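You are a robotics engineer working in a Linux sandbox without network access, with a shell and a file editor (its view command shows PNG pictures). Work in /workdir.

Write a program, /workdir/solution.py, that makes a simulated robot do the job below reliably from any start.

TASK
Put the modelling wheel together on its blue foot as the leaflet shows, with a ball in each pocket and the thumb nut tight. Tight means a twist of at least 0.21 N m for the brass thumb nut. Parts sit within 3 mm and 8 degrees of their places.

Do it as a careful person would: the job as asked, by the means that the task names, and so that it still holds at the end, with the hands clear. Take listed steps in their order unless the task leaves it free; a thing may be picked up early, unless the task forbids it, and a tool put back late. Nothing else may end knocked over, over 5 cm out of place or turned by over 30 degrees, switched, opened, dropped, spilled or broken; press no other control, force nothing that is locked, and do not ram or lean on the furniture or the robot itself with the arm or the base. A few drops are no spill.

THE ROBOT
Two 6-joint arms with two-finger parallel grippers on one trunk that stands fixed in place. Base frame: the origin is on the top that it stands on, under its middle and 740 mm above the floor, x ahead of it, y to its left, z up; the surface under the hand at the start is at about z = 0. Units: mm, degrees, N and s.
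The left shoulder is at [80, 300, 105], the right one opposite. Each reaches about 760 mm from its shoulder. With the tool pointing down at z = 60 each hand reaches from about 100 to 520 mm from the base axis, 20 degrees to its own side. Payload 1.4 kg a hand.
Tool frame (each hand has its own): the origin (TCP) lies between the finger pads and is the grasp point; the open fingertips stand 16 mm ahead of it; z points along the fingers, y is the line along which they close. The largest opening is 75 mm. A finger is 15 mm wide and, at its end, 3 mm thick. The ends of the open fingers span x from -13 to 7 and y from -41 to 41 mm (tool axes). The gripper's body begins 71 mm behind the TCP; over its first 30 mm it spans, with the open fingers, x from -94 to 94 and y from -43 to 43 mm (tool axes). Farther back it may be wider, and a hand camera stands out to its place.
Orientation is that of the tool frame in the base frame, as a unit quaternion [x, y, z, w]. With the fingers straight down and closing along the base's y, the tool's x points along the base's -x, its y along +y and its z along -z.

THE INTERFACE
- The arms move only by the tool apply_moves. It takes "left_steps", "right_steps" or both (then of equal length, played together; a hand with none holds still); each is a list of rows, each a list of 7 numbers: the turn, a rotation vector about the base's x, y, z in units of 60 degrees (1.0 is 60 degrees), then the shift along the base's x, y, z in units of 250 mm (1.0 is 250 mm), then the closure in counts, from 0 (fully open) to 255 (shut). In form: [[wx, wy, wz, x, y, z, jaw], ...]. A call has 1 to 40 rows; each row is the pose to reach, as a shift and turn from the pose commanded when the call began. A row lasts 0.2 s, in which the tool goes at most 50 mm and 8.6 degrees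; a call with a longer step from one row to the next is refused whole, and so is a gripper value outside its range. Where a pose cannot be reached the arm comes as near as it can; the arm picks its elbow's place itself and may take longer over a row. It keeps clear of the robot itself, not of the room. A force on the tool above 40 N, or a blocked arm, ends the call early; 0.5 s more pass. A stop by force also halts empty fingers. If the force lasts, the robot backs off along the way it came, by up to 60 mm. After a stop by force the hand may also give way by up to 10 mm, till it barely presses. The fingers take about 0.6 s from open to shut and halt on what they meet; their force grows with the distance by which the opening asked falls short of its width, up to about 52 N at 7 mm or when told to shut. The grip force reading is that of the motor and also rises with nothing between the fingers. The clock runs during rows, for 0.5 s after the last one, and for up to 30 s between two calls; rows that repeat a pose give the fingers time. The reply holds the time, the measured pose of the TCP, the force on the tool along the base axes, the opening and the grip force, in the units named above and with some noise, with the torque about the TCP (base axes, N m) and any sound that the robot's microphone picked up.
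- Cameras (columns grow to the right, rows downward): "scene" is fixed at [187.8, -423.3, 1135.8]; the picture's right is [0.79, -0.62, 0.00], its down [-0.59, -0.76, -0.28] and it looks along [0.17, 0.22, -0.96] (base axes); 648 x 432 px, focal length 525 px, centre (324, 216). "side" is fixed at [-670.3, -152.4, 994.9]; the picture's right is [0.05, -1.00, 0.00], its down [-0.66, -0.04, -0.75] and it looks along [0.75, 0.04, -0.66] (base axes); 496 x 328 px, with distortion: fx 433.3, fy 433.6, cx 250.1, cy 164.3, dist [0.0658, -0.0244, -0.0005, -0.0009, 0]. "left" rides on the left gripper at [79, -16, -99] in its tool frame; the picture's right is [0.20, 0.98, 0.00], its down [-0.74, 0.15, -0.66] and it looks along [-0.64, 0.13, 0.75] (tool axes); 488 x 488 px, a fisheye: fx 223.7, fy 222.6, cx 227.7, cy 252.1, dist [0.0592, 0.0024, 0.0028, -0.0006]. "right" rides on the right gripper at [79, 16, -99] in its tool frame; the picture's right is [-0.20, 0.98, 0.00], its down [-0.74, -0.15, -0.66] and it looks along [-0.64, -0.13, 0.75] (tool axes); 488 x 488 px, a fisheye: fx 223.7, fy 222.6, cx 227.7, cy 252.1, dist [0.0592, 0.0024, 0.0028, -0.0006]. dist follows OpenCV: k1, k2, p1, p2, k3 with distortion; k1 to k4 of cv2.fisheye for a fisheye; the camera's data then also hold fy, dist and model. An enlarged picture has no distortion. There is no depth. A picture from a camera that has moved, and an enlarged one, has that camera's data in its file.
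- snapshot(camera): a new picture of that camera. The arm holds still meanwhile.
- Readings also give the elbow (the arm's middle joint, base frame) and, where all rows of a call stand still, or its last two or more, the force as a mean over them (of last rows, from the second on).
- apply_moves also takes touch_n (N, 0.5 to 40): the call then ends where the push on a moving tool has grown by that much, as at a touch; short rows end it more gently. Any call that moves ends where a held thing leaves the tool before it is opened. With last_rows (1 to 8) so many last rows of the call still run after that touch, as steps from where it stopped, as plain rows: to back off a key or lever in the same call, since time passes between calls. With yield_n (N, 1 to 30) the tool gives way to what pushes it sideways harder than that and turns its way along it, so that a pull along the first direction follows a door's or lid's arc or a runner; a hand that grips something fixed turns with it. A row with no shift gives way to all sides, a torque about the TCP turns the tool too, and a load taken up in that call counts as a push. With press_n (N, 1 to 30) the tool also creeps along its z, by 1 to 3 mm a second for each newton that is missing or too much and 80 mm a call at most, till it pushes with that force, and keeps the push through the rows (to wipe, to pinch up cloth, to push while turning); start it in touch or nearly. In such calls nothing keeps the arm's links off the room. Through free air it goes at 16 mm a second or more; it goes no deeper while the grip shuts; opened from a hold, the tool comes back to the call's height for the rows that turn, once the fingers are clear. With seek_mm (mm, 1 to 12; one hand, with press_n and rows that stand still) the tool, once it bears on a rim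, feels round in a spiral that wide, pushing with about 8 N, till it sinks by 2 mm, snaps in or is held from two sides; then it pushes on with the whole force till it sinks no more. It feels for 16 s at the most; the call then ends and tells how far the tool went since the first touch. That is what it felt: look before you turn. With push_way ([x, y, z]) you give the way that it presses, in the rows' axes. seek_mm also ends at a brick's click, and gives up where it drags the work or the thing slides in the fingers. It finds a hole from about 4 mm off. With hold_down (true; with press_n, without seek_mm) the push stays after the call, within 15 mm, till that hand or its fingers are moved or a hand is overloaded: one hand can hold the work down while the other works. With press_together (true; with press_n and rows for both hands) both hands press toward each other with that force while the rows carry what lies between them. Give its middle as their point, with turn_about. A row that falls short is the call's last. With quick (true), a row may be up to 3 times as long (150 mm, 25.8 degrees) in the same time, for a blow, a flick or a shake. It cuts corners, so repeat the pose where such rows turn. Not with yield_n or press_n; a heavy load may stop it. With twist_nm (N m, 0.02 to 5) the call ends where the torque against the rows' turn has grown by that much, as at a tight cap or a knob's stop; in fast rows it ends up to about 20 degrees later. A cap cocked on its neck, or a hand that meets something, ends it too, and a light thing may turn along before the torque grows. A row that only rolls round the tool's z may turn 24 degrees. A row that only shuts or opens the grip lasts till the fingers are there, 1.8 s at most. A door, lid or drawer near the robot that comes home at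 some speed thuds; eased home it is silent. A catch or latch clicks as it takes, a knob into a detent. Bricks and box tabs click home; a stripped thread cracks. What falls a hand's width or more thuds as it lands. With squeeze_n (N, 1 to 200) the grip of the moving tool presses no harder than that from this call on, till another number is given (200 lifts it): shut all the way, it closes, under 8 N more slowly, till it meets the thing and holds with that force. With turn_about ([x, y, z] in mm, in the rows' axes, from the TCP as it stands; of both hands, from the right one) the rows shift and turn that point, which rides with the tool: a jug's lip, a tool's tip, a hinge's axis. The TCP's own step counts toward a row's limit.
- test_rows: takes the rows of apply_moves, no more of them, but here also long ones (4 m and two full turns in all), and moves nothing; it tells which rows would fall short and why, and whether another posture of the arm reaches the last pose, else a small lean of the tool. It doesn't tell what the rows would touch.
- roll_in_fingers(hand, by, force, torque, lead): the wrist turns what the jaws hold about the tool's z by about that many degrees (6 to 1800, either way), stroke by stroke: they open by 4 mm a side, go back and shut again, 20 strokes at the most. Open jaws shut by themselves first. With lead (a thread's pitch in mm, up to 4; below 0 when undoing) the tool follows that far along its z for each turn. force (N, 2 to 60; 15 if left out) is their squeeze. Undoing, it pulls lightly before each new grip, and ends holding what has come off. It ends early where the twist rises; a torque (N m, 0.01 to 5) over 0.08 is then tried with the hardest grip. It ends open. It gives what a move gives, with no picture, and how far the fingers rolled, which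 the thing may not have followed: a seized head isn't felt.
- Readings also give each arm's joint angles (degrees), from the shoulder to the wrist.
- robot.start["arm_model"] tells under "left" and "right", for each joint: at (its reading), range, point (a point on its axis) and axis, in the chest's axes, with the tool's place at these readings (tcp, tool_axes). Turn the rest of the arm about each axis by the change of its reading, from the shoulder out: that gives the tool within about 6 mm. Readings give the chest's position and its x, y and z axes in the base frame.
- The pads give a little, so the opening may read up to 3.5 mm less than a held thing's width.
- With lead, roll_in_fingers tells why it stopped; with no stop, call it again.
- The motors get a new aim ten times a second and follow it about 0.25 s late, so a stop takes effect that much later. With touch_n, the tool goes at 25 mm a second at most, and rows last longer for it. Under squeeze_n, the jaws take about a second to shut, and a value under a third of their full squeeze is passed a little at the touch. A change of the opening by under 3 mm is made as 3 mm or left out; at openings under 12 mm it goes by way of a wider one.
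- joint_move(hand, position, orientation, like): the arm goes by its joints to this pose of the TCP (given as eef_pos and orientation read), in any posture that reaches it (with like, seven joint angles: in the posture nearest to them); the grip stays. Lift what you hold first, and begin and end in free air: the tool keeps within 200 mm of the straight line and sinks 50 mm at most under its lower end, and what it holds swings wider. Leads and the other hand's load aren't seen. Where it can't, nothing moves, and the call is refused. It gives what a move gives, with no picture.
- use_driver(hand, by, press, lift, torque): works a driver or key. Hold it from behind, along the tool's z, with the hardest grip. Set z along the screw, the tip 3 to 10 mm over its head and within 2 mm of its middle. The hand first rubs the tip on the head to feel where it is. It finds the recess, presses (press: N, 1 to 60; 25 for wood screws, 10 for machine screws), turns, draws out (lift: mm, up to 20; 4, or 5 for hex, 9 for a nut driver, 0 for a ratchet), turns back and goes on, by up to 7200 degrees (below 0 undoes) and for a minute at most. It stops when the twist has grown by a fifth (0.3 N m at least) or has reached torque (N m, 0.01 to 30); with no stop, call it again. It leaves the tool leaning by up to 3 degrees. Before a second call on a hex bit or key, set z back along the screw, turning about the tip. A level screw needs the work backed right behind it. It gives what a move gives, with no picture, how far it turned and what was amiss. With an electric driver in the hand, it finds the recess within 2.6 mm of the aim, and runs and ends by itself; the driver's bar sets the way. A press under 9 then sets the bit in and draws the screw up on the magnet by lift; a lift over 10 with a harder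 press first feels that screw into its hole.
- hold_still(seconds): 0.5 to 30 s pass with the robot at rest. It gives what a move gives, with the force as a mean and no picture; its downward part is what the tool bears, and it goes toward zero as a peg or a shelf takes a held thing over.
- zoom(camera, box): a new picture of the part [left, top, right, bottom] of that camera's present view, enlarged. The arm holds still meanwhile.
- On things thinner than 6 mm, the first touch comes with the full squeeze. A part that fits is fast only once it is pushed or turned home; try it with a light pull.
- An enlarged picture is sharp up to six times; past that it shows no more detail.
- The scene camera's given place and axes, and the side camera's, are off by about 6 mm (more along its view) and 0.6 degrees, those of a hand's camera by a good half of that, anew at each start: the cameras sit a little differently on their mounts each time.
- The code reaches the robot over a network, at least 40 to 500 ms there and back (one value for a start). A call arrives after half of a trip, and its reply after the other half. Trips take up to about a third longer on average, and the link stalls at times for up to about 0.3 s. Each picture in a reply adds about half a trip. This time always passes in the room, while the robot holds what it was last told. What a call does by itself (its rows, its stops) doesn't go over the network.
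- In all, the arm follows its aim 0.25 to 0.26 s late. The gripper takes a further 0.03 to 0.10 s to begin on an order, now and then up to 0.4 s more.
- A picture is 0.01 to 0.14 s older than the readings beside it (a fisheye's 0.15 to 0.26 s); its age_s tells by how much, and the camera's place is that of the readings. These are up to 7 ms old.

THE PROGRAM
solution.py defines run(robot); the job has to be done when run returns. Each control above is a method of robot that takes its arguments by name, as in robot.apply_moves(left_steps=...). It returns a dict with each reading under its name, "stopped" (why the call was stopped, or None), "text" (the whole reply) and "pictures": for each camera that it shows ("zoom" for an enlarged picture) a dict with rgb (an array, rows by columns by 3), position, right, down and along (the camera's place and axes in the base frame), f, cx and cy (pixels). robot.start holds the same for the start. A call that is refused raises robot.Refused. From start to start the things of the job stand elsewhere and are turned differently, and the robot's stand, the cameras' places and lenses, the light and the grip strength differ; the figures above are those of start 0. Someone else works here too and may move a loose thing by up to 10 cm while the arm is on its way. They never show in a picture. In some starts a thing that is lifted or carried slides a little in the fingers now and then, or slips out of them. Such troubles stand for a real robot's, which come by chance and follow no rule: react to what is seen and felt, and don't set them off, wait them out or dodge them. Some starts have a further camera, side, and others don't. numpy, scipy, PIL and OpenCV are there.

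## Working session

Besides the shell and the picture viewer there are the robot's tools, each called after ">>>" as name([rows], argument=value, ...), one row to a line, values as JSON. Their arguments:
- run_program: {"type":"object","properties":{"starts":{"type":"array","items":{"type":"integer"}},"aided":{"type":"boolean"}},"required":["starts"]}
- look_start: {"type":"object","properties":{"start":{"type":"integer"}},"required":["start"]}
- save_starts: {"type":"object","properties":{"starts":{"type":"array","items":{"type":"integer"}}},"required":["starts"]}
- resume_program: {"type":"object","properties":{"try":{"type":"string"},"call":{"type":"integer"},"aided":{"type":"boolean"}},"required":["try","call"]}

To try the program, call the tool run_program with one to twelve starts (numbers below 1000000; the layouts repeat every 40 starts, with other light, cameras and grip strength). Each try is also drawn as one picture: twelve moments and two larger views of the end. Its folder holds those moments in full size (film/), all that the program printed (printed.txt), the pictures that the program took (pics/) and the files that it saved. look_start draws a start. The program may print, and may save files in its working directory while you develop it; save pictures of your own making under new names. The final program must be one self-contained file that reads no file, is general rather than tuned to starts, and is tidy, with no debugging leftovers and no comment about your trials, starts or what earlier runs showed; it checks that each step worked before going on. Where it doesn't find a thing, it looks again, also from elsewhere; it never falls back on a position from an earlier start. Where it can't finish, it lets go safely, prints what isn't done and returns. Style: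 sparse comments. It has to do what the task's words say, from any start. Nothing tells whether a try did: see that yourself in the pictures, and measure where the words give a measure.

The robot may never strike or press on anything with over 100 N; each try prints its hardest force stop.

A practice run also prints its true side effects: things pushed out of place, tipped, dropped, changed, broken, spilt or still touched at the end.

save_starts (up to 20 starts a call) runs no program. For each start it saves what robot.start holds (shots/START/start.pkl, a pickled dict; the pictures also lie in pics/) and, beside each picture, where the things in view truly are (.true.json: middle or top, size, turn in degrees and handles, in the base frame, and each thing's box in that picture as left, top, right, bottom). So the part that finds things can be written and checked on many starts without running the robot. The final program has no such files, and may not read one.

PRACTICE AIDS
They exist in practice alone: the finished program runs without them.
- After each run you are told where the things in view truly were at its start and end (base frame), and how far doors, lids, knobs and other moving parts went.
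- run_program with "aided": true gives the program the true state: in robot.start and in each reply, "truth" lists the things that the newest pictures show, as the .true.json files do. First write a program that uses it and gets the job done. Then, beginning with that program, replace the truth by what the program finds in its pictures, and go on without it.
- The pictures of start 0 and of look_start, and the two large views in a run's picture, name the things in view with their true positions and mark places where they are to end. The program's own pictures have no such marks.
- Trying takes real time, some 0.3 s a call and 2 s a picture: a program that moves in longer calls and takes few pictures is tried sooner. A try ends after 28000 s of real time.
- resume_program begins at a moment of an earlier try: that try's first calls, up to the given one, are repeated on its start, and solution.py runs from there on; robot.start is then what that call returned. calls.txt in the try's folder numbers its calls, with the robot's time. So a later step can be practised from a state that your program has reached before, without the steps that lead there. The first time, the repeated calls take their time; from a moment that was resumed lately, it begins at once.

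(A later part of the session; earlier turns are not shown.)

```bash
cd /workdir && cat src/a_base.py src/b_vision.py
```

```text
import itertools

import cv2
import numpy as np
from scipy.spatial import ConvexHull

UP = np.array([0.0, 0.0, 1.0])
HANDS = ("right", "left")


class Trouble(Exception):
    """A step did not work; its weight tells how much of the program's patience that uses up."""

    def __init__(self, text, weight=1):
        super().__init__(text)
        self.weight = weight


# ---------------------------------------------------------------- geometry

def unit(v):
    v = np.asarray(v, float)
    return v / (np.linalg.norm(v, axis=-1, keepdims=True) + 1e-12)


def norm(v):
    return float(np.linalg.norm(v))


def rot(vec):
    return cv2.Rodrigues(np.asarray(vec, float).reshape(3))[0]


def rotvec(R):
    w = np.array([R[2, 1] - R[1, 2], R[0, 2] - R[2, 0], R[1, 0] - R[0, 1]]) / 2
    c = (np.trace(R[:3, :3]) - 1) / 2
    if c < -0.9:
        return cv2.Rodrigues(np.ascontiguousarray(R[:3, :3]))[0].ravel()
    return unit(w) * np.arctan2(norm(w), c)


def turn(axis, degrees):
    return rot(np.eye(3)["xyz".index(axis)] * np.radians(degrees))


def swing(a, b):
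    """The shortest rotation that takes direction a to direction b."""
    w = np.cross(unit(a), unit(b))
    return rot(unit(w) * np.arctan2(norm(w), unit(a) @ unit(b)))


def angle(a, b):
    return float(np.degrees(np.arccos(np.clip(unit(a) @ unit(b), -1, 1))))


def pose(p=(0, 0, 0), R=None):
    T = np.eye(4)
    T[:3, 3] = p
    if R is not None:
        T[:3, :3] = R
    return T


def inv(T):
    return pose(-T[:3, :3].T @ T[:3, 3], T[:3, :3].T)


def apply(T, pts):
    return np.asarray(pts, float) @ T[:3, :3].T + T[:3, 3]


def shifted(T, d):
    return pose(T[:3, 3] + d, T[:3, :3])


def small(v):
    return pose(v[:3], rot(v[3:6]))


def between(A, B, t):
    w = rotvec(B[:3, :3] @ A[:3, :3].T)
    return pose(A[:3, 3] + t * (B[:3, 3] - A[:3, 3]), rot(t * w) @ A[:3, :3])


def apart(A, B):
    return norm(A[:3, 3] - B[:3, 3]), np.degrees(norm(rotvec(B[:3, :3] @ A[:3, :3].T)))


# ---------------------------------------------------------------- arm kinematics

MOUNT = {"right": np.array([60.0, -300.0, 0.0]), "left": np.array([60.0, 300.0, 0.0])}
LINKS = np.array([[0, 0, 0], [20, 0, 105], [0, 0, 264], [245, 0, 60], [0, 0, -74], [0, 0, 0]], float)
AXES = np.array([[0, 0, 1], [0, 1, 0], [0, 1, 0], [0, 1, 0], [-1, 0, 0], [0, 0, -1]], float)
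DOWNWARD = np.diag([-1.0, 1.0, -1.0])
FLANGE = pose([-44, 0, -166.3], DOWNWARD)
LIMITS = np.radians([[-145, 145], [-80, 115], [-72, 82], [-175, -3], [-85, 85], [-116, 116]])


def frames(hand, q):
    T, out = pose(MOUNT[hand]), []
    for link, axis, a in zip(LINKS, AXES, q):
        T = T @ pose(link, rot(axis * a))
        out.append(T)
    return out + [T @ FLANGE]


def fk(hand, q):
    return frames(hand, q)[-1]


def ik(hand, T):
    F = T @ inv(FLANGE)
    w = F[:3, 3] - MOUNT[hand]
    q1 = np.arctan2(w[1], w[0])
    R = rot([0, 0, -q1]) @ F[:3, :3]
    q5 = np.arcsin(np.clip(R[1, 2], -1, 1))
    q6 = -np.arctan2(R[1, 0], R[1, 1])
    lean = np.arctan2(R[0, 2], R[2, 2])
    x = np.hypot(w[0], w[1]) + 74 * np.sin(lean) - 20
    z = w[2] + 74 * np.cos(lean) - 105
    upper, fore, d = 264.0, np.hypot(245, 60), np.hypot(x, z)
    q2 = np.arctan2(x, z) - np.arccos(np.clip((upper ** 2 + d * d - fore ** 2) / (2 * upper * d), -1, 1))
    q3 = np.arccos(np.clip((d * d - upper ** 2 - fore ** 2) / (2 * upper * fore), -1, 1)) - np.arctan2(245, 60)
    return np.array([q1, q2, q3, lean - q2 - q3, q5, q6])


def slack(q):
    """Degrees left to each joint's nearer limit."""
    return np.degrees(np.minimum(q - LIMITS[:, 0], LIMITS[:, 1] - q))


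def tool_axes(heading, lean=0.0, roll=0.0):
    """Fingers down, leaning outward toward the heading, then rolled about themselves."""
    return turn("z", heading) @ turn("y", -lean) @ turn("z", roll) @ DOWNWARD


def bearing(hand, p):
    return float(np.degrees(np.arctan2(p[1] - MOUNT[hand][1], p[0] - MOUNT[hand][0])))


def read_pose(reply, hand):
    q = unit(reply[hand + "_orientation"])
    return pose(reply[hand + "_eef_pos"], rot(unit(q[:3]) * 2 * np.arctan2(norm(q[:3]), q[3])))


def camera_mount(hand):
    s = 1 if hand == "right" else -1
    right, along = unit([-0.2029 * s, 0.9792, 0]), unit([-0.6428, -0.1332 * s, 0.7544])
    down = unit(np.cross(along, right))
    return pose([79.1, 16.2 * s, -98.8], np.column_stack([right, down, np.cross(right, down)]))


def camera_pose(pic):
    u, _, vt = np.linalg.svd(np.column_stack([pic["right"], pic["down"], pic["along"]]))
    return pose(pic["position"], u @ vt)


def lens_pixels(pic, xy):
    """Pixels in a camera's plain picture for undistorted image-plane points."""
    x, y = np.asarray(xy, float).T
    r = np.hypot(x, y) + 1e-9
    k = pic.get("dist")
    if k is not None and pic.get("model") == "fisheye":
        t = np.arctan(r)
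        g = t * (1 + k[0] * t ** 2 + k[1] * t ** 4 + k[2] * t ** 6 + k[3] * t ** 8) / r
        x, y = x * g, y * g
    elif k is not None:
        g = 1 + k[0] * r ** 2 + k[1] * r ** 4 + k[4] * r ** 6
        x, y = (x * g + 2 * k[2] * x * y + k[3] * (r * r + 2 * x * x),
                y * g + k[2] * (r * r + 2 * y * y) + 2 * k[3] * x * y)
    return np.column_stack([pic["f"] * x + pic["cx"], pic.get("fy", pic["f"]) * y + pic["cy"]])


# ---------------------------------------------------------------- pictures

class View:
    """An undistorted picture with its camera pose and a mask of what the hand covers."""

    def __init__(self, rgb, f, centre, C, covers=()):
        self.rgb, self.f, self.centre, self.C, self.covers = rgb, f, np.array(centre, float), C, covers
        self.img = cv2.GaussianBlur(rgb.astype(np.float32), (0, 0), 0.8)
        self.cache = {}
        free = np.ones(rgb.shape[:2], np.uint8)
        for pts in covers:
            corners = np.clip(self.project(pts), -2e4, 2e4).astype(np.int32)
            cv2.fillConvexPoly(free, cv2.convexHull(corners), 0)
        free[[0, -1]] = free[:, [0, -1]] = 0
        self.free = cv2.erode(free, np.ones((7, 7), np.uint8)).astype(np.float32)

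    @property
    def eye(self):
        return self.C[:3, 3]

    def project(self, Y):
        return self.f * Y[..., :2] / np.maximum(Y[..., 2:], 1) + self.centre - 0.5

    def px(self, X):
        return self.project((X - self.eye) @ self.C[:3, :3])

    def on_plane(self, uv, z):
        xy = (np.asarray(uv, float) + 0.5 - self.centre) / self.f
        d = np.concatenate([xy, np.ones_like(xy[..., :1])], -1) @ self.C[:3, :3].T
        return self.eye + d * (z - self.eye[2]) / np.minimum(d[..., 2:], -1e-3)

    def density(self, p):
        """Pixels per mm at a point."""
        return self.f / max((p - self.eye) @ self.C[:3, 2], 20)

    def shrunk(self, factor):
        n = int(round(3 * np.log2(min(factor, 1))))
        if n == 0:
            return self
        if n not in self.cache:
            k = max(2 ** (n / 3), 0.1)
            rgb = cv2.resize(self.rgb.astype(np.float32), None, fx=k, fy=k, interpolation=cv2.INTER_AREA)
            self.cache[n] = View(rgb, self.f * k, self.centre * k, self.C, self.covers)
        self.cache[n].C = self.C
        return self.cache[n]

    def shows(self, X):
        return sample(self.free, self.px(X)) > 0.5

    def colours(self, X):
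        return sample(self.img, self.px(X))[self.shows(X)]

    def field(self):
        """Edge directions as doubled angles, saturated and spread over a few pixels."""
        if "field" not in self.cache:
            g = np.log(self.img + 15)
            gx, gy = cv2.Sobel(g, -1, 1, 0) / 8, cv2.Sobel(g, -1, 0, 1) / 8
            a, b = (gx * gx - gy * gy).sum(2), (2 * gx * gy).sum(2)
            F = np.dstack([a, b]) * (self.free / (np.hypot(a, b) + 0.05 ** 2))[..., None]
            self.cache["field"] = cv2.GaussianBlur(F, (0, 0), 1.3) * self.free[..., None]
        return self.cache["field"]

    def noise(self):
        if "noise" not in self.cache:
            self.cache["noise"] = float(np.percentile(np.linalg.norm(np.diff(self.img[::4], axis=1), axis=2), 35))
        return self.cache["noise"]


def sample(img, uv):
    flat = np.clip(uv.reshape(-1, 2), -1e4, 1e4).astype(np.float32)
    n = len(flat)
    grid = np.vstack([flat, np.zeros((1000 - n % 1000, 2), np.float32)]).reshape(-1, 1000, 2)
    out = cv2.remap(img, grid, None, cv2.INTER_LINEAR, borderMode=cv2.BORDER_REPLICATE)
    return out.reshape((-1,) + img.shape[2:])[:n].reshape(uv.shape[:-1] + img.shape[2:])


# ---------------------------------------------------------------- shapes of the things

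def ring(r, z=0.0, n=16, x=0.0, y=0.0):
    a = np.arange(n) * 2 * np.pi / n
    return np.column_stack([x + r * np.cos(a), y + r * np.sin(a), np.full(n, float(z))])


class Shape:
    """Edges of a thing: rims (r, z, count, x, y), flanks (r, z0, z1, count) and lines (a, b, count).
    Its bulk is upright cylinders, the solids (r, z0, z1, x, y), and the convex hull of the corners."""

    def __init__(self, radius, height, grain, rims=(), flanks=(), lines=(), solids=(), corners=(), sphere=False):
        self.radius, self.height, self.grain, self.sphere = radius, height, grain, sphere
        self.rims, self.flanks, self.solids, self.corners = list(rims), list(flanks), list(solids), list(corners)
        self.planes = np.unique(ConvexHull(corners).equations.round(3), axis=0) if corners else None
        self.points = [ring(*r) for r in rims] + [np.linspace(a, b, n + 2)[1:-1] for a, b, n in lines]
        self.tangents = [np.cross(UP, ring(1, 0, r[2])) for r in rims]
        self.tangents += [np.tile(unit(np.subtract(b, a)), (n, 1)) for a, b, n in lines]

    def room(self, P, r=0.0, steep=1.0):
        """Room left round balls of radius r at the points P; room over a flat top counts steep times."""
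        gaps = [np.maximum(np.linalg.norm(P[..., :2] - (c or 0), axis=-1) - radius - r,
                           steep * (np.maximum(P[..., 2] - z1, z0 - P[..., 2]) - r))
                for radius, z0, z1, *c in self.solids]
        if self.corners:
            gaps.append(np.max([(P @ e[:3] + e[3] - r) * (steep if e[2] > 0.9 else 1) for e in self.planes], 0))
        return np.min(gaps, 0)

    def hides(self, P, eye):
        d = eye - P
        dz = np.where(np.abs(d[:, 2]) < 1e-6, 1e-6, d[:, 2])
        hidden = np.zeros(len(P), bool)
        for r, z0, z1, *c in self.solids:
            xy = P[:, :2] - (c or 0)
            ta, tb = (z0 + 0.1 - P[:, 2]) / dz, (z1 - 0.1 - P[:, 2]) / dz
            lo, hi = np.maximum(np.minimum(ta, tb), 0), np.minimum(np.maximum(ta, tb), 1)
            t = np.clip(-(xy * d[:, :2]).sum(1) / ((d[:, :2] ** 2).sum(1) + 1e-9), lo, hi)
            hidden |= (hi > lo) & (np.linalg.norm(xy + t[:, None] * d[:, :2], axis=1) < r - 0.1)
        return hidden

    def edges(self, eye):
        if self.sphere:
            r, ray = self.radius, eye - UP * self.radius
            d, R = norm(ray), swing(UP, ray)
            P = ring(r * np.sqrt(max(1 - (r / d) ** 2, 0)), r * r / d, 48)
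            return P @ R.T + UP * r, np.cross(UP, P / r) @ R.T
        P, D = list(self.points), list(self.tangents)
        for r, z0, z1, n in self.flanks:
            for side in (1, -1) if norm(eye[:2]) > 2 * r else ():
                a = np.arctan2(eye[1], eye[0]) + side * np.arccos(r / norm(eye[:2]))
                P.append([r * np.cos(a), r * np.sin(a), 0] + np.outer(np.linspace(z0, z1, n), UP))
                D.append(np.tile(UP, (n, 1)))
        P, D = np.vstack(P), np.vstack(D)
        keep = ~self.hides(P, eye)
        return P[keep], D[keep]

    def hulls(self, T, pad=0.0):
        parts = [np.vstack([ring(r + pad, z0, 32, *c), ring(r + pad, z1, 32, *c)]) for r, z0, z1, *c in self.solids]
        if self.corners:
            parts.append(self.corners + pad * np.sign(self.corners) * [1, 1, 0])
        return [apply(T, part) for part in parts]


def outline(corners, n):
    return [(a, b, n) for a, b in zip(corners, corners[1:] + corners[:1])]


POCKETS = ring(44, 0, 6)
BOARD = [(112.5 * x, 117.5 * y, 14) for x, y in ((-1, -1), (1, -1), (1, 1), (-1, 1))]
PAGE = [(-210, -96.5, 0), (210, -96.5, 0), (210, 44, 265), (-210, 44, 265)]
SPINDLE_TOP = 88.0
SEAT = {"cage": 22.0, "ball": 22.0, "plate": 42.0, "collar": 66.3, "nut": 75.2, "top": 50.0}
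SHAPES = {
    "foot": Shape(78, 88, 2.0, [(61, 21.7, 80), (46, 22.1, 60), (42, 22.1, 60), (77.6, 8, 60), (2.9, 88, 8)],
                  [(5.9, 26, 62, 10), (3.5, 70, 85, 4)],
                  solids=[(77.6, 0, 8), (65, 0, 18), (61, 0, 21.7), (5.9, 0, 67), (2.9, 0, 88)]),
    "cage": Shape(60, 19, 2.0, [(60, 7, 100), (6.4, 19, 16), (15.6, 18.7, 20)]
                  + [(9.93, 7, 20, x, y) for x, y, _ in POCKETS], [(16, 9, 17, 3)],
                  solids=[(60, 3, 7), (15.6, 0, 18.7)]),
    "plate": Shape(68, 24, 2.5, [(67.7, 7.5, 120), (6.2, 24, 20), (19.6, 23, 24)], [(20, 10, 21, 4)],
                   solids=[(67.7, 0, 7.5), (19.6, 0, 23)]),
    "top": Shape(90, 95, 3.0, [(89.7, 11.5, 130), (26.8, 12, 40), (11, 95, 14)],
                 [(26.8, 14, 42, 8), (13.3, 58, 88, 10)],
                 solids=[(89.7, 0, 11.5), (26.8, 0, 47), (13, 0, 92), (11, 0, 95)]),
    "nut": Shape(15.5, 12, 1.3, [(15.3, 12, 56), (4.22, 12, 16), (4.22, 0, 16), (15.3, 0, 56)], [(15.3, 1.5, 10.5, 6)],
                 solids=[(15.3, 0, 12)]),
    "collar": Shape(14, 9, 1.3, [(14, 8.5, 56), (14, 0.5, 56)], [(14, 1.5, 7.5, 5)], solids=[(14, 0.5, 8.5)]),
    "ball": Shape(10, 20, 1.0, solids=[(10, 0, 20)], sphere=True),
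    "board": Shape(163, 14, 3.0, [(6.3, 14, 14, x, y) for x in (-27.5, 22.5, 72.5) for y in (-47.5, -92.5)],
                   lines=outline(BOARD, 30), corners=BOARD + [(x, y, 0) for x, y, _ in BOARD],
                   solids=[(3.5, 14, 26, -82.5, 2.5), (3.5, 14, 26, -82.5, -67.5), (5.5, 14, 26, 37.5, 47.5)]),
    "leaflet": Shape(232, 265, 5.0, lines=outline(PAGE, 50), corners=PAGE + [(-210, 96.5, 0), (210, 96.5, 0)]),
}


def stack(kinds, pockets, filled):
    """The shape of the foot with these parts on it: a ball in each filled pocket, a thin pin for each empty one."""
    rims, flanks = [], []
    solids = [((9.5, 22, 42) if full else (1, 22, 35)) + (x, y)
              for (x, y, _), full in zip(pockets, filled) if "cage" in kinds]
    for kind in ["foot", *kinds]:
        part, z = SHAPES[kind], SEAT.get(kind, 0)
        rims += [(r, h + z, n) for r, h, n, *off_axis in part.rims if not off_axis]
        flanks += [(r, a + z, b + z, n) for r, a, b, n in part.flanks]
        solids += [(r, a + z, b + z) for r, a, b in part.solids]
    return Shape(78, max(s[2] for s in solids), 2.0, rims, flanks, solids=solids)


# ---------------------------------------------------------------- fitting shapes to edges

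class Fit:
    """A fitted pose, the share of its edges in view, and the shares of those that were found and that were sharp."""

    def __init__(self, T, seen=0.0, quality=0.0, sharpness=0.0, info=None):
        self.T, self.seen, self.quality, self.sharpness, self.info = T, seen, quality, sharpness, info

    @property
    def p(self):
        return self.T[:3, 3]

    @property
    def merit(self):
        return self.quality * self.seen ** 0.3


def model_edges(view, shape, T):
    P, D = shape.edges(apply(inv(T), view.eye))
    X = apply(T, P)
    uv = view.px(X)
    t = unit(view.px(X + 0.1 * D @ T[:3, :3].T) - uv)
    return X, uv, np.column_stack([t[:, 1], -t[:, 0]])


def find_edges(view, uv, n, reach, rising=False):
    """Offset along each normal to the best nearby edge, and that edge's strength."""
    s = np.arange(-np.ceil(reach) - 1, np.ceil(reach) + 1.01, 0.5)
    t = np.column_stack([-n[:, 1], n[:, 0]])[:, None]
    a, b, c = (sample(view.img, uv[:, None] + s[None, :, None] * n[:, None] + k * t) for k in (-1.5, 0, 1.5))
    step = ((a + b + c)[:, 2:] - (a + b + c)[:, :-2]) / 3
    g = np.maximum(step.sum(2) / 1.7, 0) if rising else np.linalg.norm(step, axis=2)
    mid, s = g[:, 1:-1], s[2:-2]
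    peak = (mid >= g[:, :-2]) & (mid > g[:, 2:]) & (mid > max(1.0, 1.3 * view.noise()))
    peak &= np.linalg.norm(a - c, axis=2)[:, 2:-2] / 3 < 0.45 * mid
    score = peak * np.sqrt(mid) * np.exp(-0.5 * (s / (0.6 * reach)) ** 2)
    i, k, found = score.argmax(1), np.arange(len(uv)), score.max(1) > 0
    lo, top, hi = g[k, i], g[k, i + 1], g[k, i + 2]
    return (s[i] + 0.25 * (lo - hi) / np.minimum(lo - 2 * top + hi, -1e-6)) * found, top * found


def refine(view, shape, T, sigma, prior=None, reach=None, rising=False):
    """Pull a pose onto the picture's edges; sigma (mm, degrees) ties it to the prior pose."""
    prior = T if prior is None else prior
    tie = np.diag(1 / np.square(np.r_[sigma[:3], np.radians(sigma[3:])]))
    view = view.shrunk(4.5 / view.density(T[:3, 3]))
    first = max((reach or 2 * shape.grain) * view.density(T[:3, 3]), 3)
    for width in np.r_[first, np.geomspace(first, 2, 5), 2]:
        X, uv, n = model_edges(view, shape, T)
        shown = view.shows(X)
        if shown.sum() < 12:
            return Fit(T)
        X, uv, n = X[shown], uv[shown], n[shown]
        e, strength = find_edges(view, uv, n, width, rising)
        Y = apply(inv(view.C), X)
        g = np.column_stack([n, -(n * Y[:, :2]).sum(1) / Y[:, 2]]) * (view.f / Y[:, 2:]) @ view.C[:3, :3].T
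        J = np.hstack([g, np.cross(X - T[:3, 3], g)])
        back = np.r_[prior[:3, 3] - T[:3, 3], rotvec(prior[:3, :3] @ T[:3, :3].T)]
        d = np.zeros(6)
        for c in np.array([0.6, 0.5, 0.35, 0.3]) * width:
            w = strength / (strength + 4) / (1 + ((e - J @ d) / c) ** 2) ** 2 / (4 + c * c)
            info = J.T @ (J * w[:, None])
            d = np.linalg.solve(info + tie, J.T @ (w * e) + tie @ back)
        T = pose(T[:3, 3] + d[:3], rot(d[3:]) @ T[:3, :3])
    strength = strength * (np.abs(e - J @ d) < 1.1)
    return Fit(T, shown.mean(), np.mean(strength > 0), np.minimum(strength / (6 + 2 * view.noise()), 1).mean(), info)


def spread(span, step):
    a = np.arange(-int(span / step), int(span / step) + 1) * step
    x, y = np.meshgrid(a, a)
    keep = np.hypot(x, y) <= span + 1e-6
    return np.column_stack([x[keep], y[keep], np.zeros(keep.sum())])


def search(view, shape, guesses, shifts, sigma, keep=4, thorough=False):
    """Slide each guessed pose over the shifts, refine the best matches and return them, best first.
    A thorough search starts afresh round a poor fit, which may have caught on a neighbouring edge."""
    if len(shifts) == 0:
        return []
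    middle = shifts.mean(0)
    coarse = view.shrunk(1.6 / shape.grain / view.density(guesses[0][:3, 3] + middle))
    matches = []
    for T in guesses:
        X, _, n = model_edges(coarse, shape, shifted(T, middle))
        pick = np.unique(np.linspace(0, len(X) - 1, 90).astype(int))
        X, n = X[pick] - middle, n[pick]
        doubled = np.column_stack([n[:, 0] ** 2 - n[:, 1] ** 2, 2 * n[:, 0] * n[:, 1]])
        Y = apply(inv(view.C), X).astype(np.float32) + (shifts @ view.C[:3, :3]).astype(np.float32)[:, None]
        score = np.einsum("ijk,jk->i", sample(coarse.field(), coarse.project(Y)), doubled) / len(X)
        for _ in range(keep):
            i = score.argmax()
            if score[i] > 0.03:
                matches.append((score[i], shifted(T, shifts[i])))
            score[np.linalg.norm(shifts - shifts[i], axis=1) < 1.9 * shape.grain] = 0
    matches.sort(key=lambda m: -m[0])
    fits = [refine(view, shape, T, sigma) for _, T in matches[:keep]]
    if thorough and fits and max(fit.quality for fit in fits) < 0.8:
        T = matches[np.argmax([fit.merit for fit in fits])][1]
        fits += [refine(view, shape, shifted(T, d), sigma, reach=1.5) for d in spread(7, 2.2)]
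    return sorted(fits, key=lambda fit: -fit.merit)


FINGER = [np.array([[-5.5, 0, 16], [6.8, 0, 16], [6, 3, 15], [-5.5, 3, 15],
                    [7, 0, -12], [6, 8, -12], [-31, 0, -12], [-31, 6, -12]]),
          np.array([[7, 0, -12], [6, 8, -12], [-31, 0, -12], [-31, 6, -12],
                    [8, 0, -66], [8, 29, -66], [-86, 0, -58], [-86, 29, -62]])]
PALM = np.array([[x, y, z] for x in (-90, 10) for y in (-50, 50) for z in (-64, -90)])


def hand_hulls(opening):
    return [(part + [0, opening / 2, 0]) * [1, side, 1] for part in FINGER for side in (1, -1)] + [PALM]


def finger_shape(opening, eye_y):
    """The fingertips' outline as the hand's camera sees it, with the dark side always on the same hand."""
    v = np.array([[-22.47, 0.15, -3.66], [-5.4, -0.03, 14.89], [7.14, -0.06, 14.67], [5.38, 2.07, 15.8],
                  [5.97, 2.57, 14.44], [5.56, 3.15, 13.89], [5.54, 7.75, -12.02], [5.83, 12.93, -25.02]])
    lines = []
    for side in (1, -1):
        p = (v + [0, opening / 2, 0]) * [1, side, 1]
        for a, b, n in [(0, 1, 14), (1, 2, 10), (3, 4, 3), (5, 6, 20), (6, 7, 10)]:
            if b > 2 or opening / 2 - side * eye_y > 8:
                lines.append((p[a], p[b], n) if side > 0 else (p[b], p[a], n))
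    return Shape(40, 16, 1.0, lines=lines)
```

```bash
cd /workdir && cat src/c_arm.py
```

```text
# ---------------------------------------------------------------- cameras, arms and their calibration

class Link:
    """Calls to the robot, and its latest readings."""

    def __init__(self, robot):
        self.robot, self.last = robot, dict(robot.start)

    def call(self, name, **arguments):
        try:
            reply = getattr(self.robot, name)(**arguments)
        except self.robot.Refused as refusal:
            raise Trouble(f"{name} was refused: {refusal}") from None
        self.last.update(reply)
        return reply


def twists(T):
    """Columns: unit motions along and about a frame's axes, as shift at the origin and turn."""
    R = T[:3, :3]
    return np.block([[R, np.cross(T[:3, 3], R.T).T], [np.zeros((3, 3)), R]])


class Camera:
    """A fixed camera; x is its estimated offset from the given pose."""
    sigma = np.r_[6, 6, 10, np.radians([0.6, 0.6, 0.6])]
    mean = np.zeros(6)
    q = None

    def __init__(self, link, name):
        self.link, self.name, self.x = link, name, self.mean.copy()
        self.lens = link.robot.start["pictures"][name]

    def eye(self, q=None):
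        return camera_pose(self.lens) @ small(self.x)

    def motions(self, q):
        """How the camera moves with x, and how it moves by chance."""
        return twists(self.eye()), np.zeros((6, 1))

    def frame(self, points, q=None):
        """The points' pixels in the camera's plain picture, and which of them lie within it."""
        Y = apply(inv(self.eye(q)), points)
        uv = lens_pixels(self.lens, Y[:, :2] / np.maximum(Y[:, 2:], 1))
        ahead = Y[:, 2] > np.maximum(0.5 * np.hypot(Y[:, 0], Y[:, 1]), 10)
        return uv, ahead & np.all((uv > 0) & (uv < self.lens["rgb"].shape[1::-1]), axis=1)

    def would_show(self, points, covers, q=None):
        C = self.eye(q)
        blank = View(np.zeros((500, 500, 1), np.uint8), 120, (250, 250), C, [apply(inv(C), hull) for hull in covers])
        return blank.shows(points) & self.frame(points, q)[1]

    def view(self, points, covers=()):
        """An enlarged picture of the points; covers are the hulls of what stands in the way."""
        uv, inside = self.frame(points)
        uv = uv[inside]
        if len(uv) < 3 or np.ptp(uv, axis=0).min() < 12:
            raise Trouble(f"the {self.name} camera does not see the place")
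        box = [float(v) for v in (*uv.min(0), *uv.max(0))]
        pic = self.link.call("zoom", camera=self.name, box=box)["pictures"]["zoom"]
        C = self.eye()
        return View(pic["rgb"], pic["f"], (pic["cx"], pic["cy"]), C, [apply(inv(C), hull) for hull in covers])


LINK_WEIGHT = np.array([0, 1.2, 1.0, 0.47, 0.4, 0.7]) * 9.81e-3
LINK_MIDDLE = np.array([[0, 0, 0], [0, 0, 132], [122, 0, 54], [0, 0, -55], [0, 0, -5], [-10, 0, -70]], float)


def joint_axes(F):
    F = np.array(F[:6])
    return F[:, :3, 3], np.einsum("ijk,ik->ij", F[:, :3, :3], AXES)


def gravity(hand, q):
    F = frames(hand, q)
    origins, axes = joint_axes(F)
    middles = np.array([apply(T, c) for T, c in zip(F, LINK_MIDDLE)])
    moments = np.einsum("ij,ijk->ik", np.triu(np.tile(LINK_WEIGHT, (6, 1))), middles - origins[:, None])
    return axes[:, 1] * moments[:, 0] - axes[:, 0] * moments[:, 1]


def finger_points():
    points = []
    for z in (16, 12, 8, 3, -3, -10, -18, -27, -38, -50, -62):
        far, thick = -5.5 - 0.97 * (16 - z), np.interp(-z, [-16, 12, 62], [3, 8, 28])
        for x in np.linspace(far, 6.5, 1 + int((6.5 - far) / (4 + (16 - z) / 8))):
            points += [(x, 0, z), (x, thick, z)]
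    return np.array(points)


FINGER_POINTS = finger_points()


class Arm(Camera):
    """An arm and its camera. q is the joints as read; x tells how the true pose differs from that:
    shift and turn of the base, joint offsets, sag per N m, and shift and turn of the tool."""
    sigma = np.r_[12, 12, 6, np.radians([0.5, 0.7, 0.7, 0.5, 1, 1, 3.5, 1.5, 1.5, 0.001, 0.03, 0.07, 0.25, 1, 0.5]),
                  1.5, 1.5, 1.5, np.radians([0.6, 0.6, 1.5])]
    mean = np.radians(np.r_[0, 0, 0, 0, -0.7, np.zeros(8), 0.03, 0.12, 0.3, 1.8, np.zeros(7)])

    def __init__(self, link, name):
        super().__init__(link, name)
        self.mount, self.jaw, self.held, self.grip = camera_mount(name), 0, None, None

    def read(self, what):
        return np.array(self.link.last[f"{self.name}_{what}"], float)

    @property
    def q(self):
        return ik(self.name, read_pose(self.link.last, self.name))

    @property
    def opening(self):
        return float(self.read("opening"))

    @property
    def tool(self):
        return self.frames(self.q)[-1]

    def base(self):
        return pose(MOUNT[self.name]) @ small(self.x) @ pose(-MOUNT[self.name])

    def bend(self, q):
        return self.x[6:12] + self.x[12:18] * gravity(self.name, q)

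    def frames(self, q):
        F = self.base() @ np.array(frames(self.name, q + self.bend(q)))
        F[-1] = F[-1] @ small(self.x[18:])
        return F

    def joints(self, T):
        """The joint readings at which the tool truly has this pose; they may be out of range."""
        bent = ik(self.name, inv(self.base()) @ T @ inv(small(self.x[18:])))
        return bent - self.bend(bent - self.x[6:12])

    def eye(self, q=None):
        return self.frames(self.q if q is None else q)[-1] @ self.mount

    def motions(self, q):
        F = self.frames(q)
        origins, axes = joint_axes(F)
        J = np.hstack([np.cross(origins, axes), axes]).T
        by_x = np.hstack([twists(pose(MOUNT[self.name])), J, J * gravity(self.name, q), twists(F[-1])])
        return by_x, J * np.radians([0.12, 0.08, 0.08, 0.12, 0.2, 0.2])

    def capsules(self, F):
        shoulder, elbow, wrist = F[1:4, :3, 3]
        crook, motor = apply(F[2], [45, 0, 62]), apply(F[3], [62, 0, -74])
        lens = apply(F[-1] @ self.mount, [0, 0, -9])
        body, stalk, *palm = apply(F[-1], [[-44, 0, -112], [-10, 0, -125], [-72, -28, -80], [-72, 28, -80],
                                           [-12, -28, -80], [-12, 28, -80]])
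        return [(F[0, :3, 3], shoulder, 46), (shoulder, elbow, 36), (elbow, crook, 50), (crook, wrist, 38),
                (wrist, motor, 38), (wrist, body, 38), (*palm[:2], 22), (*palm[2:], 22), (stalk, lens, 9),
                (lens, lens, 17)]

    def hand_points(self, opening, load=None):
        """Points on the fingers, and on a load given as (shape, pose), in the tool's frame."""
        points = [(FINGER_POINTS + [0, opening / 2, 0]) * [1, side, 1] for side in (1, -1)]
        if load:
            shape, grip = load
            points += shape.hulls(grip) + [apply(grip, spread(shape.radius, 10))]
        return np.vstack(points)

    def load(self):
        return self.held and (self.held.shape, self.grip)

    def covers(self, T, with_load=True):
        hulls = [apply(T, hull) for hull in hand_hulls(self.opening)]
        return hulls + (self.held.shape.hulls(T @ self.grip, 1) if self.held and with_load else [])

    def play(self, poses, **options):
        """Send poses, as read, as rows relative to the first; tells whether a touch or twist ended the move."""
        for i in range(0, len(poses) - 1, 40):
            A = poses[i]
            rows = [np.r_[np.degrees(rotvec(T[:3, :3] @ A[:3, :3].T)) / 60, (T[:3, 3] - A[:3, 3]) / 250,
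                          self.jaw].tolist() for T in poses[i + 1:i + 41]]
            stopped = self.link.call("apply_moves", **{self.name + "_steps": rows}, **options)["stopped"]
            if stopped and ("left the tool" in stopped or not {"touch_n", "twist_nm"} & set(options)):
                raise Trouble(stopped)
            if stopped:
                return True
        return False

    def follow(self, poses, rest=1, **options):
        """Move through true tool poses."""
        poses = [self.tool, *poses] + [poses[-1]] * rest
        return self.play([fk(self.name, self.joints(T)) for T in poses], **options)

    def line(self, goal, pace=12.0, **options):
        T = self.tool
        mm, degrees = apart(T, goal)
        n = 1 + int(max(mm / pace, degrees / 5))
        return self.follow([between(T, goal, (k + 1) / n) for k in range(n)], **options)

    def shift(self, d, pace=12.0, **options):
        return self.line(shifted(self.tool, d), pace, **options)

    def settle(self, goal, within=0.5, tries=3):
        for _ in range(tries):
            off = (goal[:3, 3] - self.tool[:3, 3]) * [1, 1, 0.7]
            if norm(off) < within and apart(self.tool, goal)[1] < 0.7:
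                return
            self.line(goal, 6)

    def open(self, width):
        self.jaw = int(np.clip(round((75 - width) / 0.294), 0, 255))
        self.play([np.eye(4)] * 3)

    def shut(self, squeeze=200):
        self.jaw = 255
        self.play([np.eye(4)] * 4, squeeze_n=squeeze)

    def find_fingers(self):
        """Learn from the fingertips' outline where the camera truly sits on the hand."""
        self.open(46)
        w, sigma = self.opening / 2 + 22, [4, 4, 4, 0.4, 0.4, 0.4]
        view = self.view(apply(self.tool, [[14, -w, 26], [14, w, 26], [-6, 0, -30]]))
        view.C = nominal = camera_mount(self.name)
        shape = finger_shape(self.opening, nominal[1, 3])
        rough = search(view, shape, [pose(nominal[:3, 2] * d) for d in range(-12, 13, 4)],
                       spread(13, 0.8) @ nominal[:3, :3].T, sigma, 6)
        fits = [refine(view, shape, fit.T, sigma, pose(), 1.0, rising=True) for fit in rough]
        fit = max(fits, key=lambda f: f.quality, default=None)
        if fit and fit.quality > 0.7:
            self.mount = inv(fit.T) @ nominal
            return True
        return False


class Mark:
    """A place where a thing was seen at rest."""
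    mean = np.zeros(6)

    def __init__(self, T, sigma):
        self.guess, self.sigma, self.x = T, np.r_[sigma[:3], np.radians(sigma[3:])], np.zeros(6)

    @property
    def T(self):
        return pose(self.guess[:3, 3] + self.x[:3], rot(self.x[3:]) @ self.guess[:3, :3])


class Sighting:
    def __init__(self, camera, view, fit, radius, mark):
        self.camera, self.q, self.mark = camera, camera.q, mark
        self.relative, self.info = inv(view.C) @ fit.T, fit.info
        depth = np.r_[(fit.p - view.eye) * 0.12 / radius, 0, 0, 0]
        self.noise = np.outer(depth, depth) + np.diag(np.square([0.2] * 3 + [0.15 / radius] * 2 + [0.05]))

    @property
    def T(self):
        return self.camera.eye(self.q) @ self.relative


def adjust(sightings):
    """Least squares over all sightings, for the errors of arms and cameras and the places of the marks."""
    blocks = list(dict.fromkeys(block for s in sightings for block in (s.camera, s.mark)))
    index = {b: np.arange(end - len(b.x), end) for b, end in zip(blocks, np.cumsum([len(b.x) for b in blocks]))}
    tie = np.concatenate([b.sigma for b in blocks]) ** -2.0
    terms = []
    for s in sightings:
        by_x, by_chance = (twists(pose(-s.T[:3, 3])) @ J for J in s.camera.motions(s.q))
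        W = s.info @ np.linalg.inv(np.eye(6) + (by_chance @ by_chance.T + s.noise) @ s.info)
        terms.append((s, np.hstack([by_x, -np.eye(6)]), W, np.r_[index[s.camera], index[s.mark]]))
    for _ in range(10):
        H, g = np.diag(tie), tie * np.concatenate([b.mean - b.x for b in blocks])
        for s, J, W, i in terms:
            seen, mark = s.T, s.mark.T
            r = np.r_[mark[:3, 3] - seen[:3, 3], rotvec(mark[:3, :3] @ seen[:3, :3].T)]
            JW = J.T @ W / (1 + r @ W @ r / 16)
            H[np.ix_(i, i)] += JW @ J
            g[i] += JW @ r
        step = np.linalg.solve(H, g)
        for b in blocks:
            b.x = b.x + step[index[b]]
        if step @ g < 0.3:
            break
```

```bash
cd /workdir && cat src/d_world.py
```

```text
# ---------------------------------------------------------------- finding things by colour and shape

class Paint:
    """A thing's colour as ranges of red/green, blue/green and green, where it shows and where it must end."""

    def __init__(self, ranges, inside, outside, spins=(0,), lighter=9.0):
        self.ranges, self.inside, self.outside = np.array(ranges), np.vstack(inside), outside
        self.spins, self.lighter = spins, lighter

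    def matches(self, rgb):
        r, g, b = np.moveaxis(rgb + 4, -1, 0)
        return np.all([(v > low) & (v < high) for v, (low, high) in zip((r / g, b / g, g), self.ranges)], 0)

    def goes_on(self, own, around):
        """The share of the surroundings that has this colour too and is not much lighter."""
        dark = around[..., 1] < self.lighter * np.median(own[..., 1], -1, keepdims=True)
        return np.mean(self.matches(around) & dark, -1)


BRASS = [(0.97, 2.6), (0, 0.52), (15, 300)]
PALE = [(0.85, 1.22), (0.74, 1.12), (95, 300)]
PAINTS = {
    "foot": Paint([(0.3, 0.9), (1.02, 2), (18, 230)], [ring(72, 12, 24)], ring(50, 22)),
    "cage": Paint(BRASS, [ring(27, 7), ring(56, 7)], ring(75, 7)),
    "plate": Paint(PALE, [ring(35, 8), ring(58, 8)], ring(84, 8)),
    "top": Paint([(1.08, 1.7), (0.34, 0.64), (75, 250)], [ring(55, 12), ring(80, 12)], ring(108, 12)),
    "nut": Paint(BRASS, [ring(6, 12), ring(11, 12)], ring(24, 6)),
    "collar": Paint([(0.7, 1.3), (0.78, 1.4), (0, 100)], [ring(4, 9), ring(10, 9)], ring(23, 4), lighter=1.3),
    "ball": Paint([(0.88, 1.32), (0.7, 1.15), (50, 300)], [ring(2, 12), ring(4, 12)], ring(18, 10), lighter=0),
    "board": Paint([(0.75, 1.25), (0.8, 1.35), (30, 150)], [ring(50, 14), ring(100, 14), np.multiply(BOARD, 0.88)],
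                   np.vstack([np.linspace(a, b, 5) for a, b, _ in outline(BOARD, 0)]) * 1.16, range(0, 90, 6)),
    "leaflet": Paint(PALE, [np.linspace([-190, y, z], [190, y, z], 9) for y, z in ((-88, 16), (-50, 88))],
                     np.vstack([np.linspace([-190, -118, 0], [190, -118, 0], 4), [[-235, -88, 16], [235, -88, 16]] * 2]),
                     range(-180, 1, 6)),
}
SMALL = ("ball", "collar", "nut")


def glints(view, p):
    """Where the picture has small white spots, much brighter than their surroundings."""
    size = 4 * int(np.clip(3.5 * view.density(p), 1, 30)) + 1
    if ("glints", size) not in view.cache:
        pale = view.img.min(2)
        around = cv2.morphologyEx(view.img[..., 1], cv2.MORPH_OPEN, np.ones((size, size), np.uint8))
        bright = pale > np.clip(1.3 * around + 35, 135, 0.5 * around + 140)
        view.cache["glints", size] = np.float32(bright & (pale > 0.72 * view.img.max(2)))
    return view.cache["glints", size]


def silhouette(view, shape, T):
    """Pixels inside a small thing's outline, and in a band round it."""
    middle = apply(T, UP * shape.height / 2)
    rim = middle + ring(10, 0, 24) @ swing(UP, view.eye - middle).T if shape.sphere else shape.hulls(T)[0]
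    centre, rays = view.px(middle), ring(1, 0, 32)[:, :2]
    sides = ConvexHull(view.px(rim) - centre).equations
    edge = rays / np.max(rays @ sides[:, :2].T / -sides[:, 2], axis=1, keepdims=True)
    bands = [np.vstack([centre + k * edge for k in ks]) for ks in (np.sqrt(np.linspace(0.02, 0.75, 12)), (1.25, 1.45))]
    return [uv[sample(view.free, uv) > 0.5] for uv in bands]


def belief(view, thing, fit):
    """How well a fit looks like the thing, from 0 to 1."""
    shape, paint = thing.shape, PAINTS[thing.kind]
    if thing.kind not in SMALL:
        hidden = shape.hides(paint.inside, apply(inv(fit.T), view.eye))
        colours = view.colours(apply(fit.T, paint.inside[~hidden]))
        return fit.quality * min(fit.seen / 0.12, 1) * (paint.matches(colours).sum() >= 0.3 * len(colours))
    inside, outside = silhouette(view, shape, fit.T)
    if len(inside) < 80 or len(outside) < 10:
        return 0.0
    own, around = sample(view.img, inside), sample(view.img, outside)
    painted, close = paint.matches(own).mean(), view.density(fit.p) > 3
    if not shape.sphere:
        colour = min(painted / (0.3 if close else 0.7), 1) * (1 - paint.goes_on(own, around))
        return (fit.quality + min(fit.sharpness / 0.6, 1)) / 2 * colour
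    if close:
        dark, light = np.percentile(own[:, 1], [10, 90]) + 8
        return np.minimum([fit.quality + 0.2, painted / 0.2, (light / dark - 1) / 1.5], 1).prod()
    glint = sample(glints(view, fit.p), inside).mean()
    plain = np.mean(np.abs(np.log((around[:, 1] + 8) / (np.median(around[:, 1]) + 8))) < 0.35)
    return np.minimum([fit.quality + 0.3, painted / 0.55, glint / 0.04, plain / 0.7], 1).prod()


def read_pocket(view, T, centre):
    """For a pocket of the cage at T: 0 if the race's dark track shows through, 1 if a ball glints, else -1."""
    eye, mouth = apply(inv(T), view.eye), centre + spread(8.6, 0.6) + 7 * UP
    P = mouth + (mouth - eye) * 7 / (eye[2] - 7)
    seen = view.shows(apply(T, P)) & ~Shape(16, 68, 1, solids=[(16, 0, 19), (7, 0, 68)]).hides(mouth, eye)
    race = P[seen & (np.linalg.norm((P + mouth)[:, :2] / 2 - centre[:2], axis=1) < 8.6)]
    if len(race) < 0.4 * len(P):
        return -1
    xy = (race - centre)[:, :2]
    shading = np.linalg.qr(np.column_stack([np.ones(len(xy)), xy, xy * xy, xy.prod(1)]))[0]
    tracks = np.clip(np.abs(np.linalg.norm(race, axis=1) - np.linspace(43, 45, 5)[:, None]), 1.25, 2.75)
    patterns = np.vstack([np.log(view.colours(apply(T, race)).mean(1) + 10), tracks])
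    grey, *tracks = unit(patterns - patterns @ shading @ shading.T)
    likeness = np.max(tracks @ grey)
    dull, bright = np.percentile(view.colours(apply(T, P[seen])).min(1) + 10, [65, 98])
    if likeness > 0.75 or seen.mean() > 0.9 and bright < 1.25 * dull:
        return 0
    return 1 if seen.mean() > 0.8 and likeness < 0.62 and bright > 1.6 * dull else -1


def tilted(shape, p, heading, tilt):
    """A disc resting on its rim at the height of p, with its top turned toward the heading."""
    R = turn("z", heading) @ turn("y", tilt)
    middle = p + UP * (shape.radius * np.sin(np.radians(tilt)) + shape.height / 2 * R[2, 2])
    return pose(middle - R[:, 2] * shape.height / 2, R)


def tilt_of(T):
    return angle(T[:3, 2], UP)


def upright(T, z):
    return pose([T[0, 3], T[1, 3], z], swing(T[:3, 2], UP) @ T[:3, :3])


def examine(view, thing, floors, span, thorough=True, may_lean=True):
    """Belief in, and fit of, a thing near its rough pose: lying flat or, where that fits badly, tilted."""
    shape = thing.shape
    spins = {"cage": range(-30, 30, 6), "leaflet": range(-6, 7, 2),
             "board": [a + b for a in range(0, 360, 90) for b in range(-4, 5, 2)]}.get(thing.kind, [0])

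    def best(poses, wobble):
        guesses = [T @ pose(R=turn("z", a)) for T in poses for a in spins]
        sigma = [span, span, 2 + wobble / 5, wobble, wobble, 8]
        fits = search(view, shape, guesses, spread(span, shape.grain), sigma, 4 if wobble < 1 else 8, thorough)[:8]
        return max(((belief(view, thing, fit), fit) for fit in fits), key=lambda m: m[0] * m[1].seen ** 0.2,
                   default=(0.0, None))

    flat = best([upright(thing.T, z) for z in floors], 0.01 if shape.sphere else 0.7)
    if flat[0] > 0.85 or not may_lean or thing.kind not in ("cage", "plate", "collar", "nut"):
        return flat
    tilts = (25, 50, 70, 90) if thing.kind in SMALL else (13,)
    p = np.r_[thing.middle[:2], min(floors)]
    leaning = best([tilted(shape, p, a, t) for a in range(0, 360, 24) for t in tilts], 10)
    return leaning if leaning[0] > flat[0] + 0.06 else flat


def detect(view, kind, spots, most):
    """Things of a kind on or near the spots, as (belief, fit), best first."""
    shape, paint = SHAPES[kind], PAINTS[kind]
    spots = spots[view.shows(spots)] if kind in SMALL else spots
    if len(spots) == 0:
        return []

    def score(spin):
        inner, outer = (view.px(spots[:, None] + P @ turn("z", spin).T) for P in (paint.inside, paint.outside))
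        own = sample(view.img, inner)
        hit = sample(glints(view, spots.mean(0)), inner) if shape.sphere else paint.matches(own)
        same = np.maximum(paint.goes_on(own, sample(view.img, outer)), 0.6 - 0.6 * sample(view.free, outer).mean(1))
        return (hit * sample(view.free, inner)).mean(1) - same

    scores = np.array([score(spin) for spin in paint.spins])
    found = []
    for _ in range(most):
        a, i = np.unravel_index(scores.argmax(), scores.shape)
        if scores[a, i] < 0.15:
            break
        scores[:, np.linalg.norm(spots - spots[i], axis=1) < min(shape.radius + 6, 80)] = 0
        guess = Thing(kind, pose(spots[i], turn("z", paint.spins[a])))
        found.append(examine(view, guess, [spots[i, 2]], 7 + shape.radius / 6, False))
    whole = 0.8 if kind in SMALL else 0.3
    return sorted((m for m in found if m[0] > 0.45 and m[1].seen > whole), key=lambda m: -m[0])


# ---------------------------------------------------------------- what stands on the table

class Thing:
    def __init__(self, kind, T, finder=None):
        self.kind, self.shape, self.T, self.finder, self.mark = kind, SHAPES[kind], T, finder, None

    @property
    def p(self):
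        return self.T[:3, 3]

    @property
    def middle(self):
        return apply(self.T, UP * self.shape.height / 2)

    def room(self, P, r=0.0, steep=1.0):
        return self.shape.room(apply(inv(self.T), P), r, steep)


POST = [(np.zeros(3), 35 * UP, 58), (35 * UP, 85 * UP, 46), (70 * UP, np.array([-240.0, 0, 780]), 28)]


def capsule_room(P, r, capsules):
    gaps = []
    for a, b, radius in capsules:
        t = np.clip((P - a) @ (b - a) / ((b - a) @ (b - a) + 1e-9), 0, 1)
        gaps.append(np.linalg.norm(P - a - t[..., None] * (b - a), axis=-1) - radius - r)
    return np.min(gaps, 0)


def beads(capsules):
    """Capsules as rows of balls: their middles and radii."""
    return np.vstack([np.linspace(a, b, 6) for a, b, _ in capsules]), np.repeat([c[2] for c in capsules], 6)


class World:
    """The things that have been found and are not in a hand."""

    def __init__(self):
        self.things, self.wall = [], None

    def all(self, kind):
        return [thing for thing in self.things if thing.kind == kind]

    def one(self, kind):
        return next(iter(self.all(kind)), None)

    def floor(self, P, kind):
        """Height of what a thing of this kind would lie on at the points."""
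        P = np.asarray(P, float)
        z = np.zeros(P.shape[:-1])
        for thing in self.things:
            Q = apply(inv(thing.T), P)
            if thing.kind == "board" and kind not in ("foot", "board", "leaflet"):
                z = np.maximum(z, 14 * np.all(np.abs(Q[..., :2]) - 3 < BOARD[2][:2], -1))
            for r, _, top, *_ in thing.shape.solids if kind in SMALL else ():
                z = np.maximum(z, (thing.p[2] + top) * (r > 50) * (np.linalg.norm(Q[..., :2], axis=-1) < r))
        return z

    def right_way_up(self, thing, T):
        """Both faces of a ring look alike; one that has toppled off the board has its top turned away from it."""
        likely = 2 * UP + unit(T[:3, 3] - self.one("board").p) + 0.3 * thing.T[:3, 2]
        return T if T[:3, 2] @ likely > 0 else T @ pose(UP * thing.shape.height, turn("x", 180))

    def open_table(self, P):
        free = capsule_room(P, 0, POST[:1] + [(p, p, 42) for p in MOUNT.values()]) > 0
        for leaflet in self.all("leaflet"):
            free &= (leaflet.room(P + UP) > 0) & (apply(inv(leaflet.T), P)[:, 1] < 80)
        return free

    def spots(self, kind, centre, span):
        """Places round the centre where a thing of this kind could lie."""
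        P = centre * np.array([1, 1, 0]) + spread(span, np.clip(SHAPES[kind].radius / 5, 2.5, 16))
        P[:, 2] = self.floor(P, kind)
        return P[self.open_table(P)]
```

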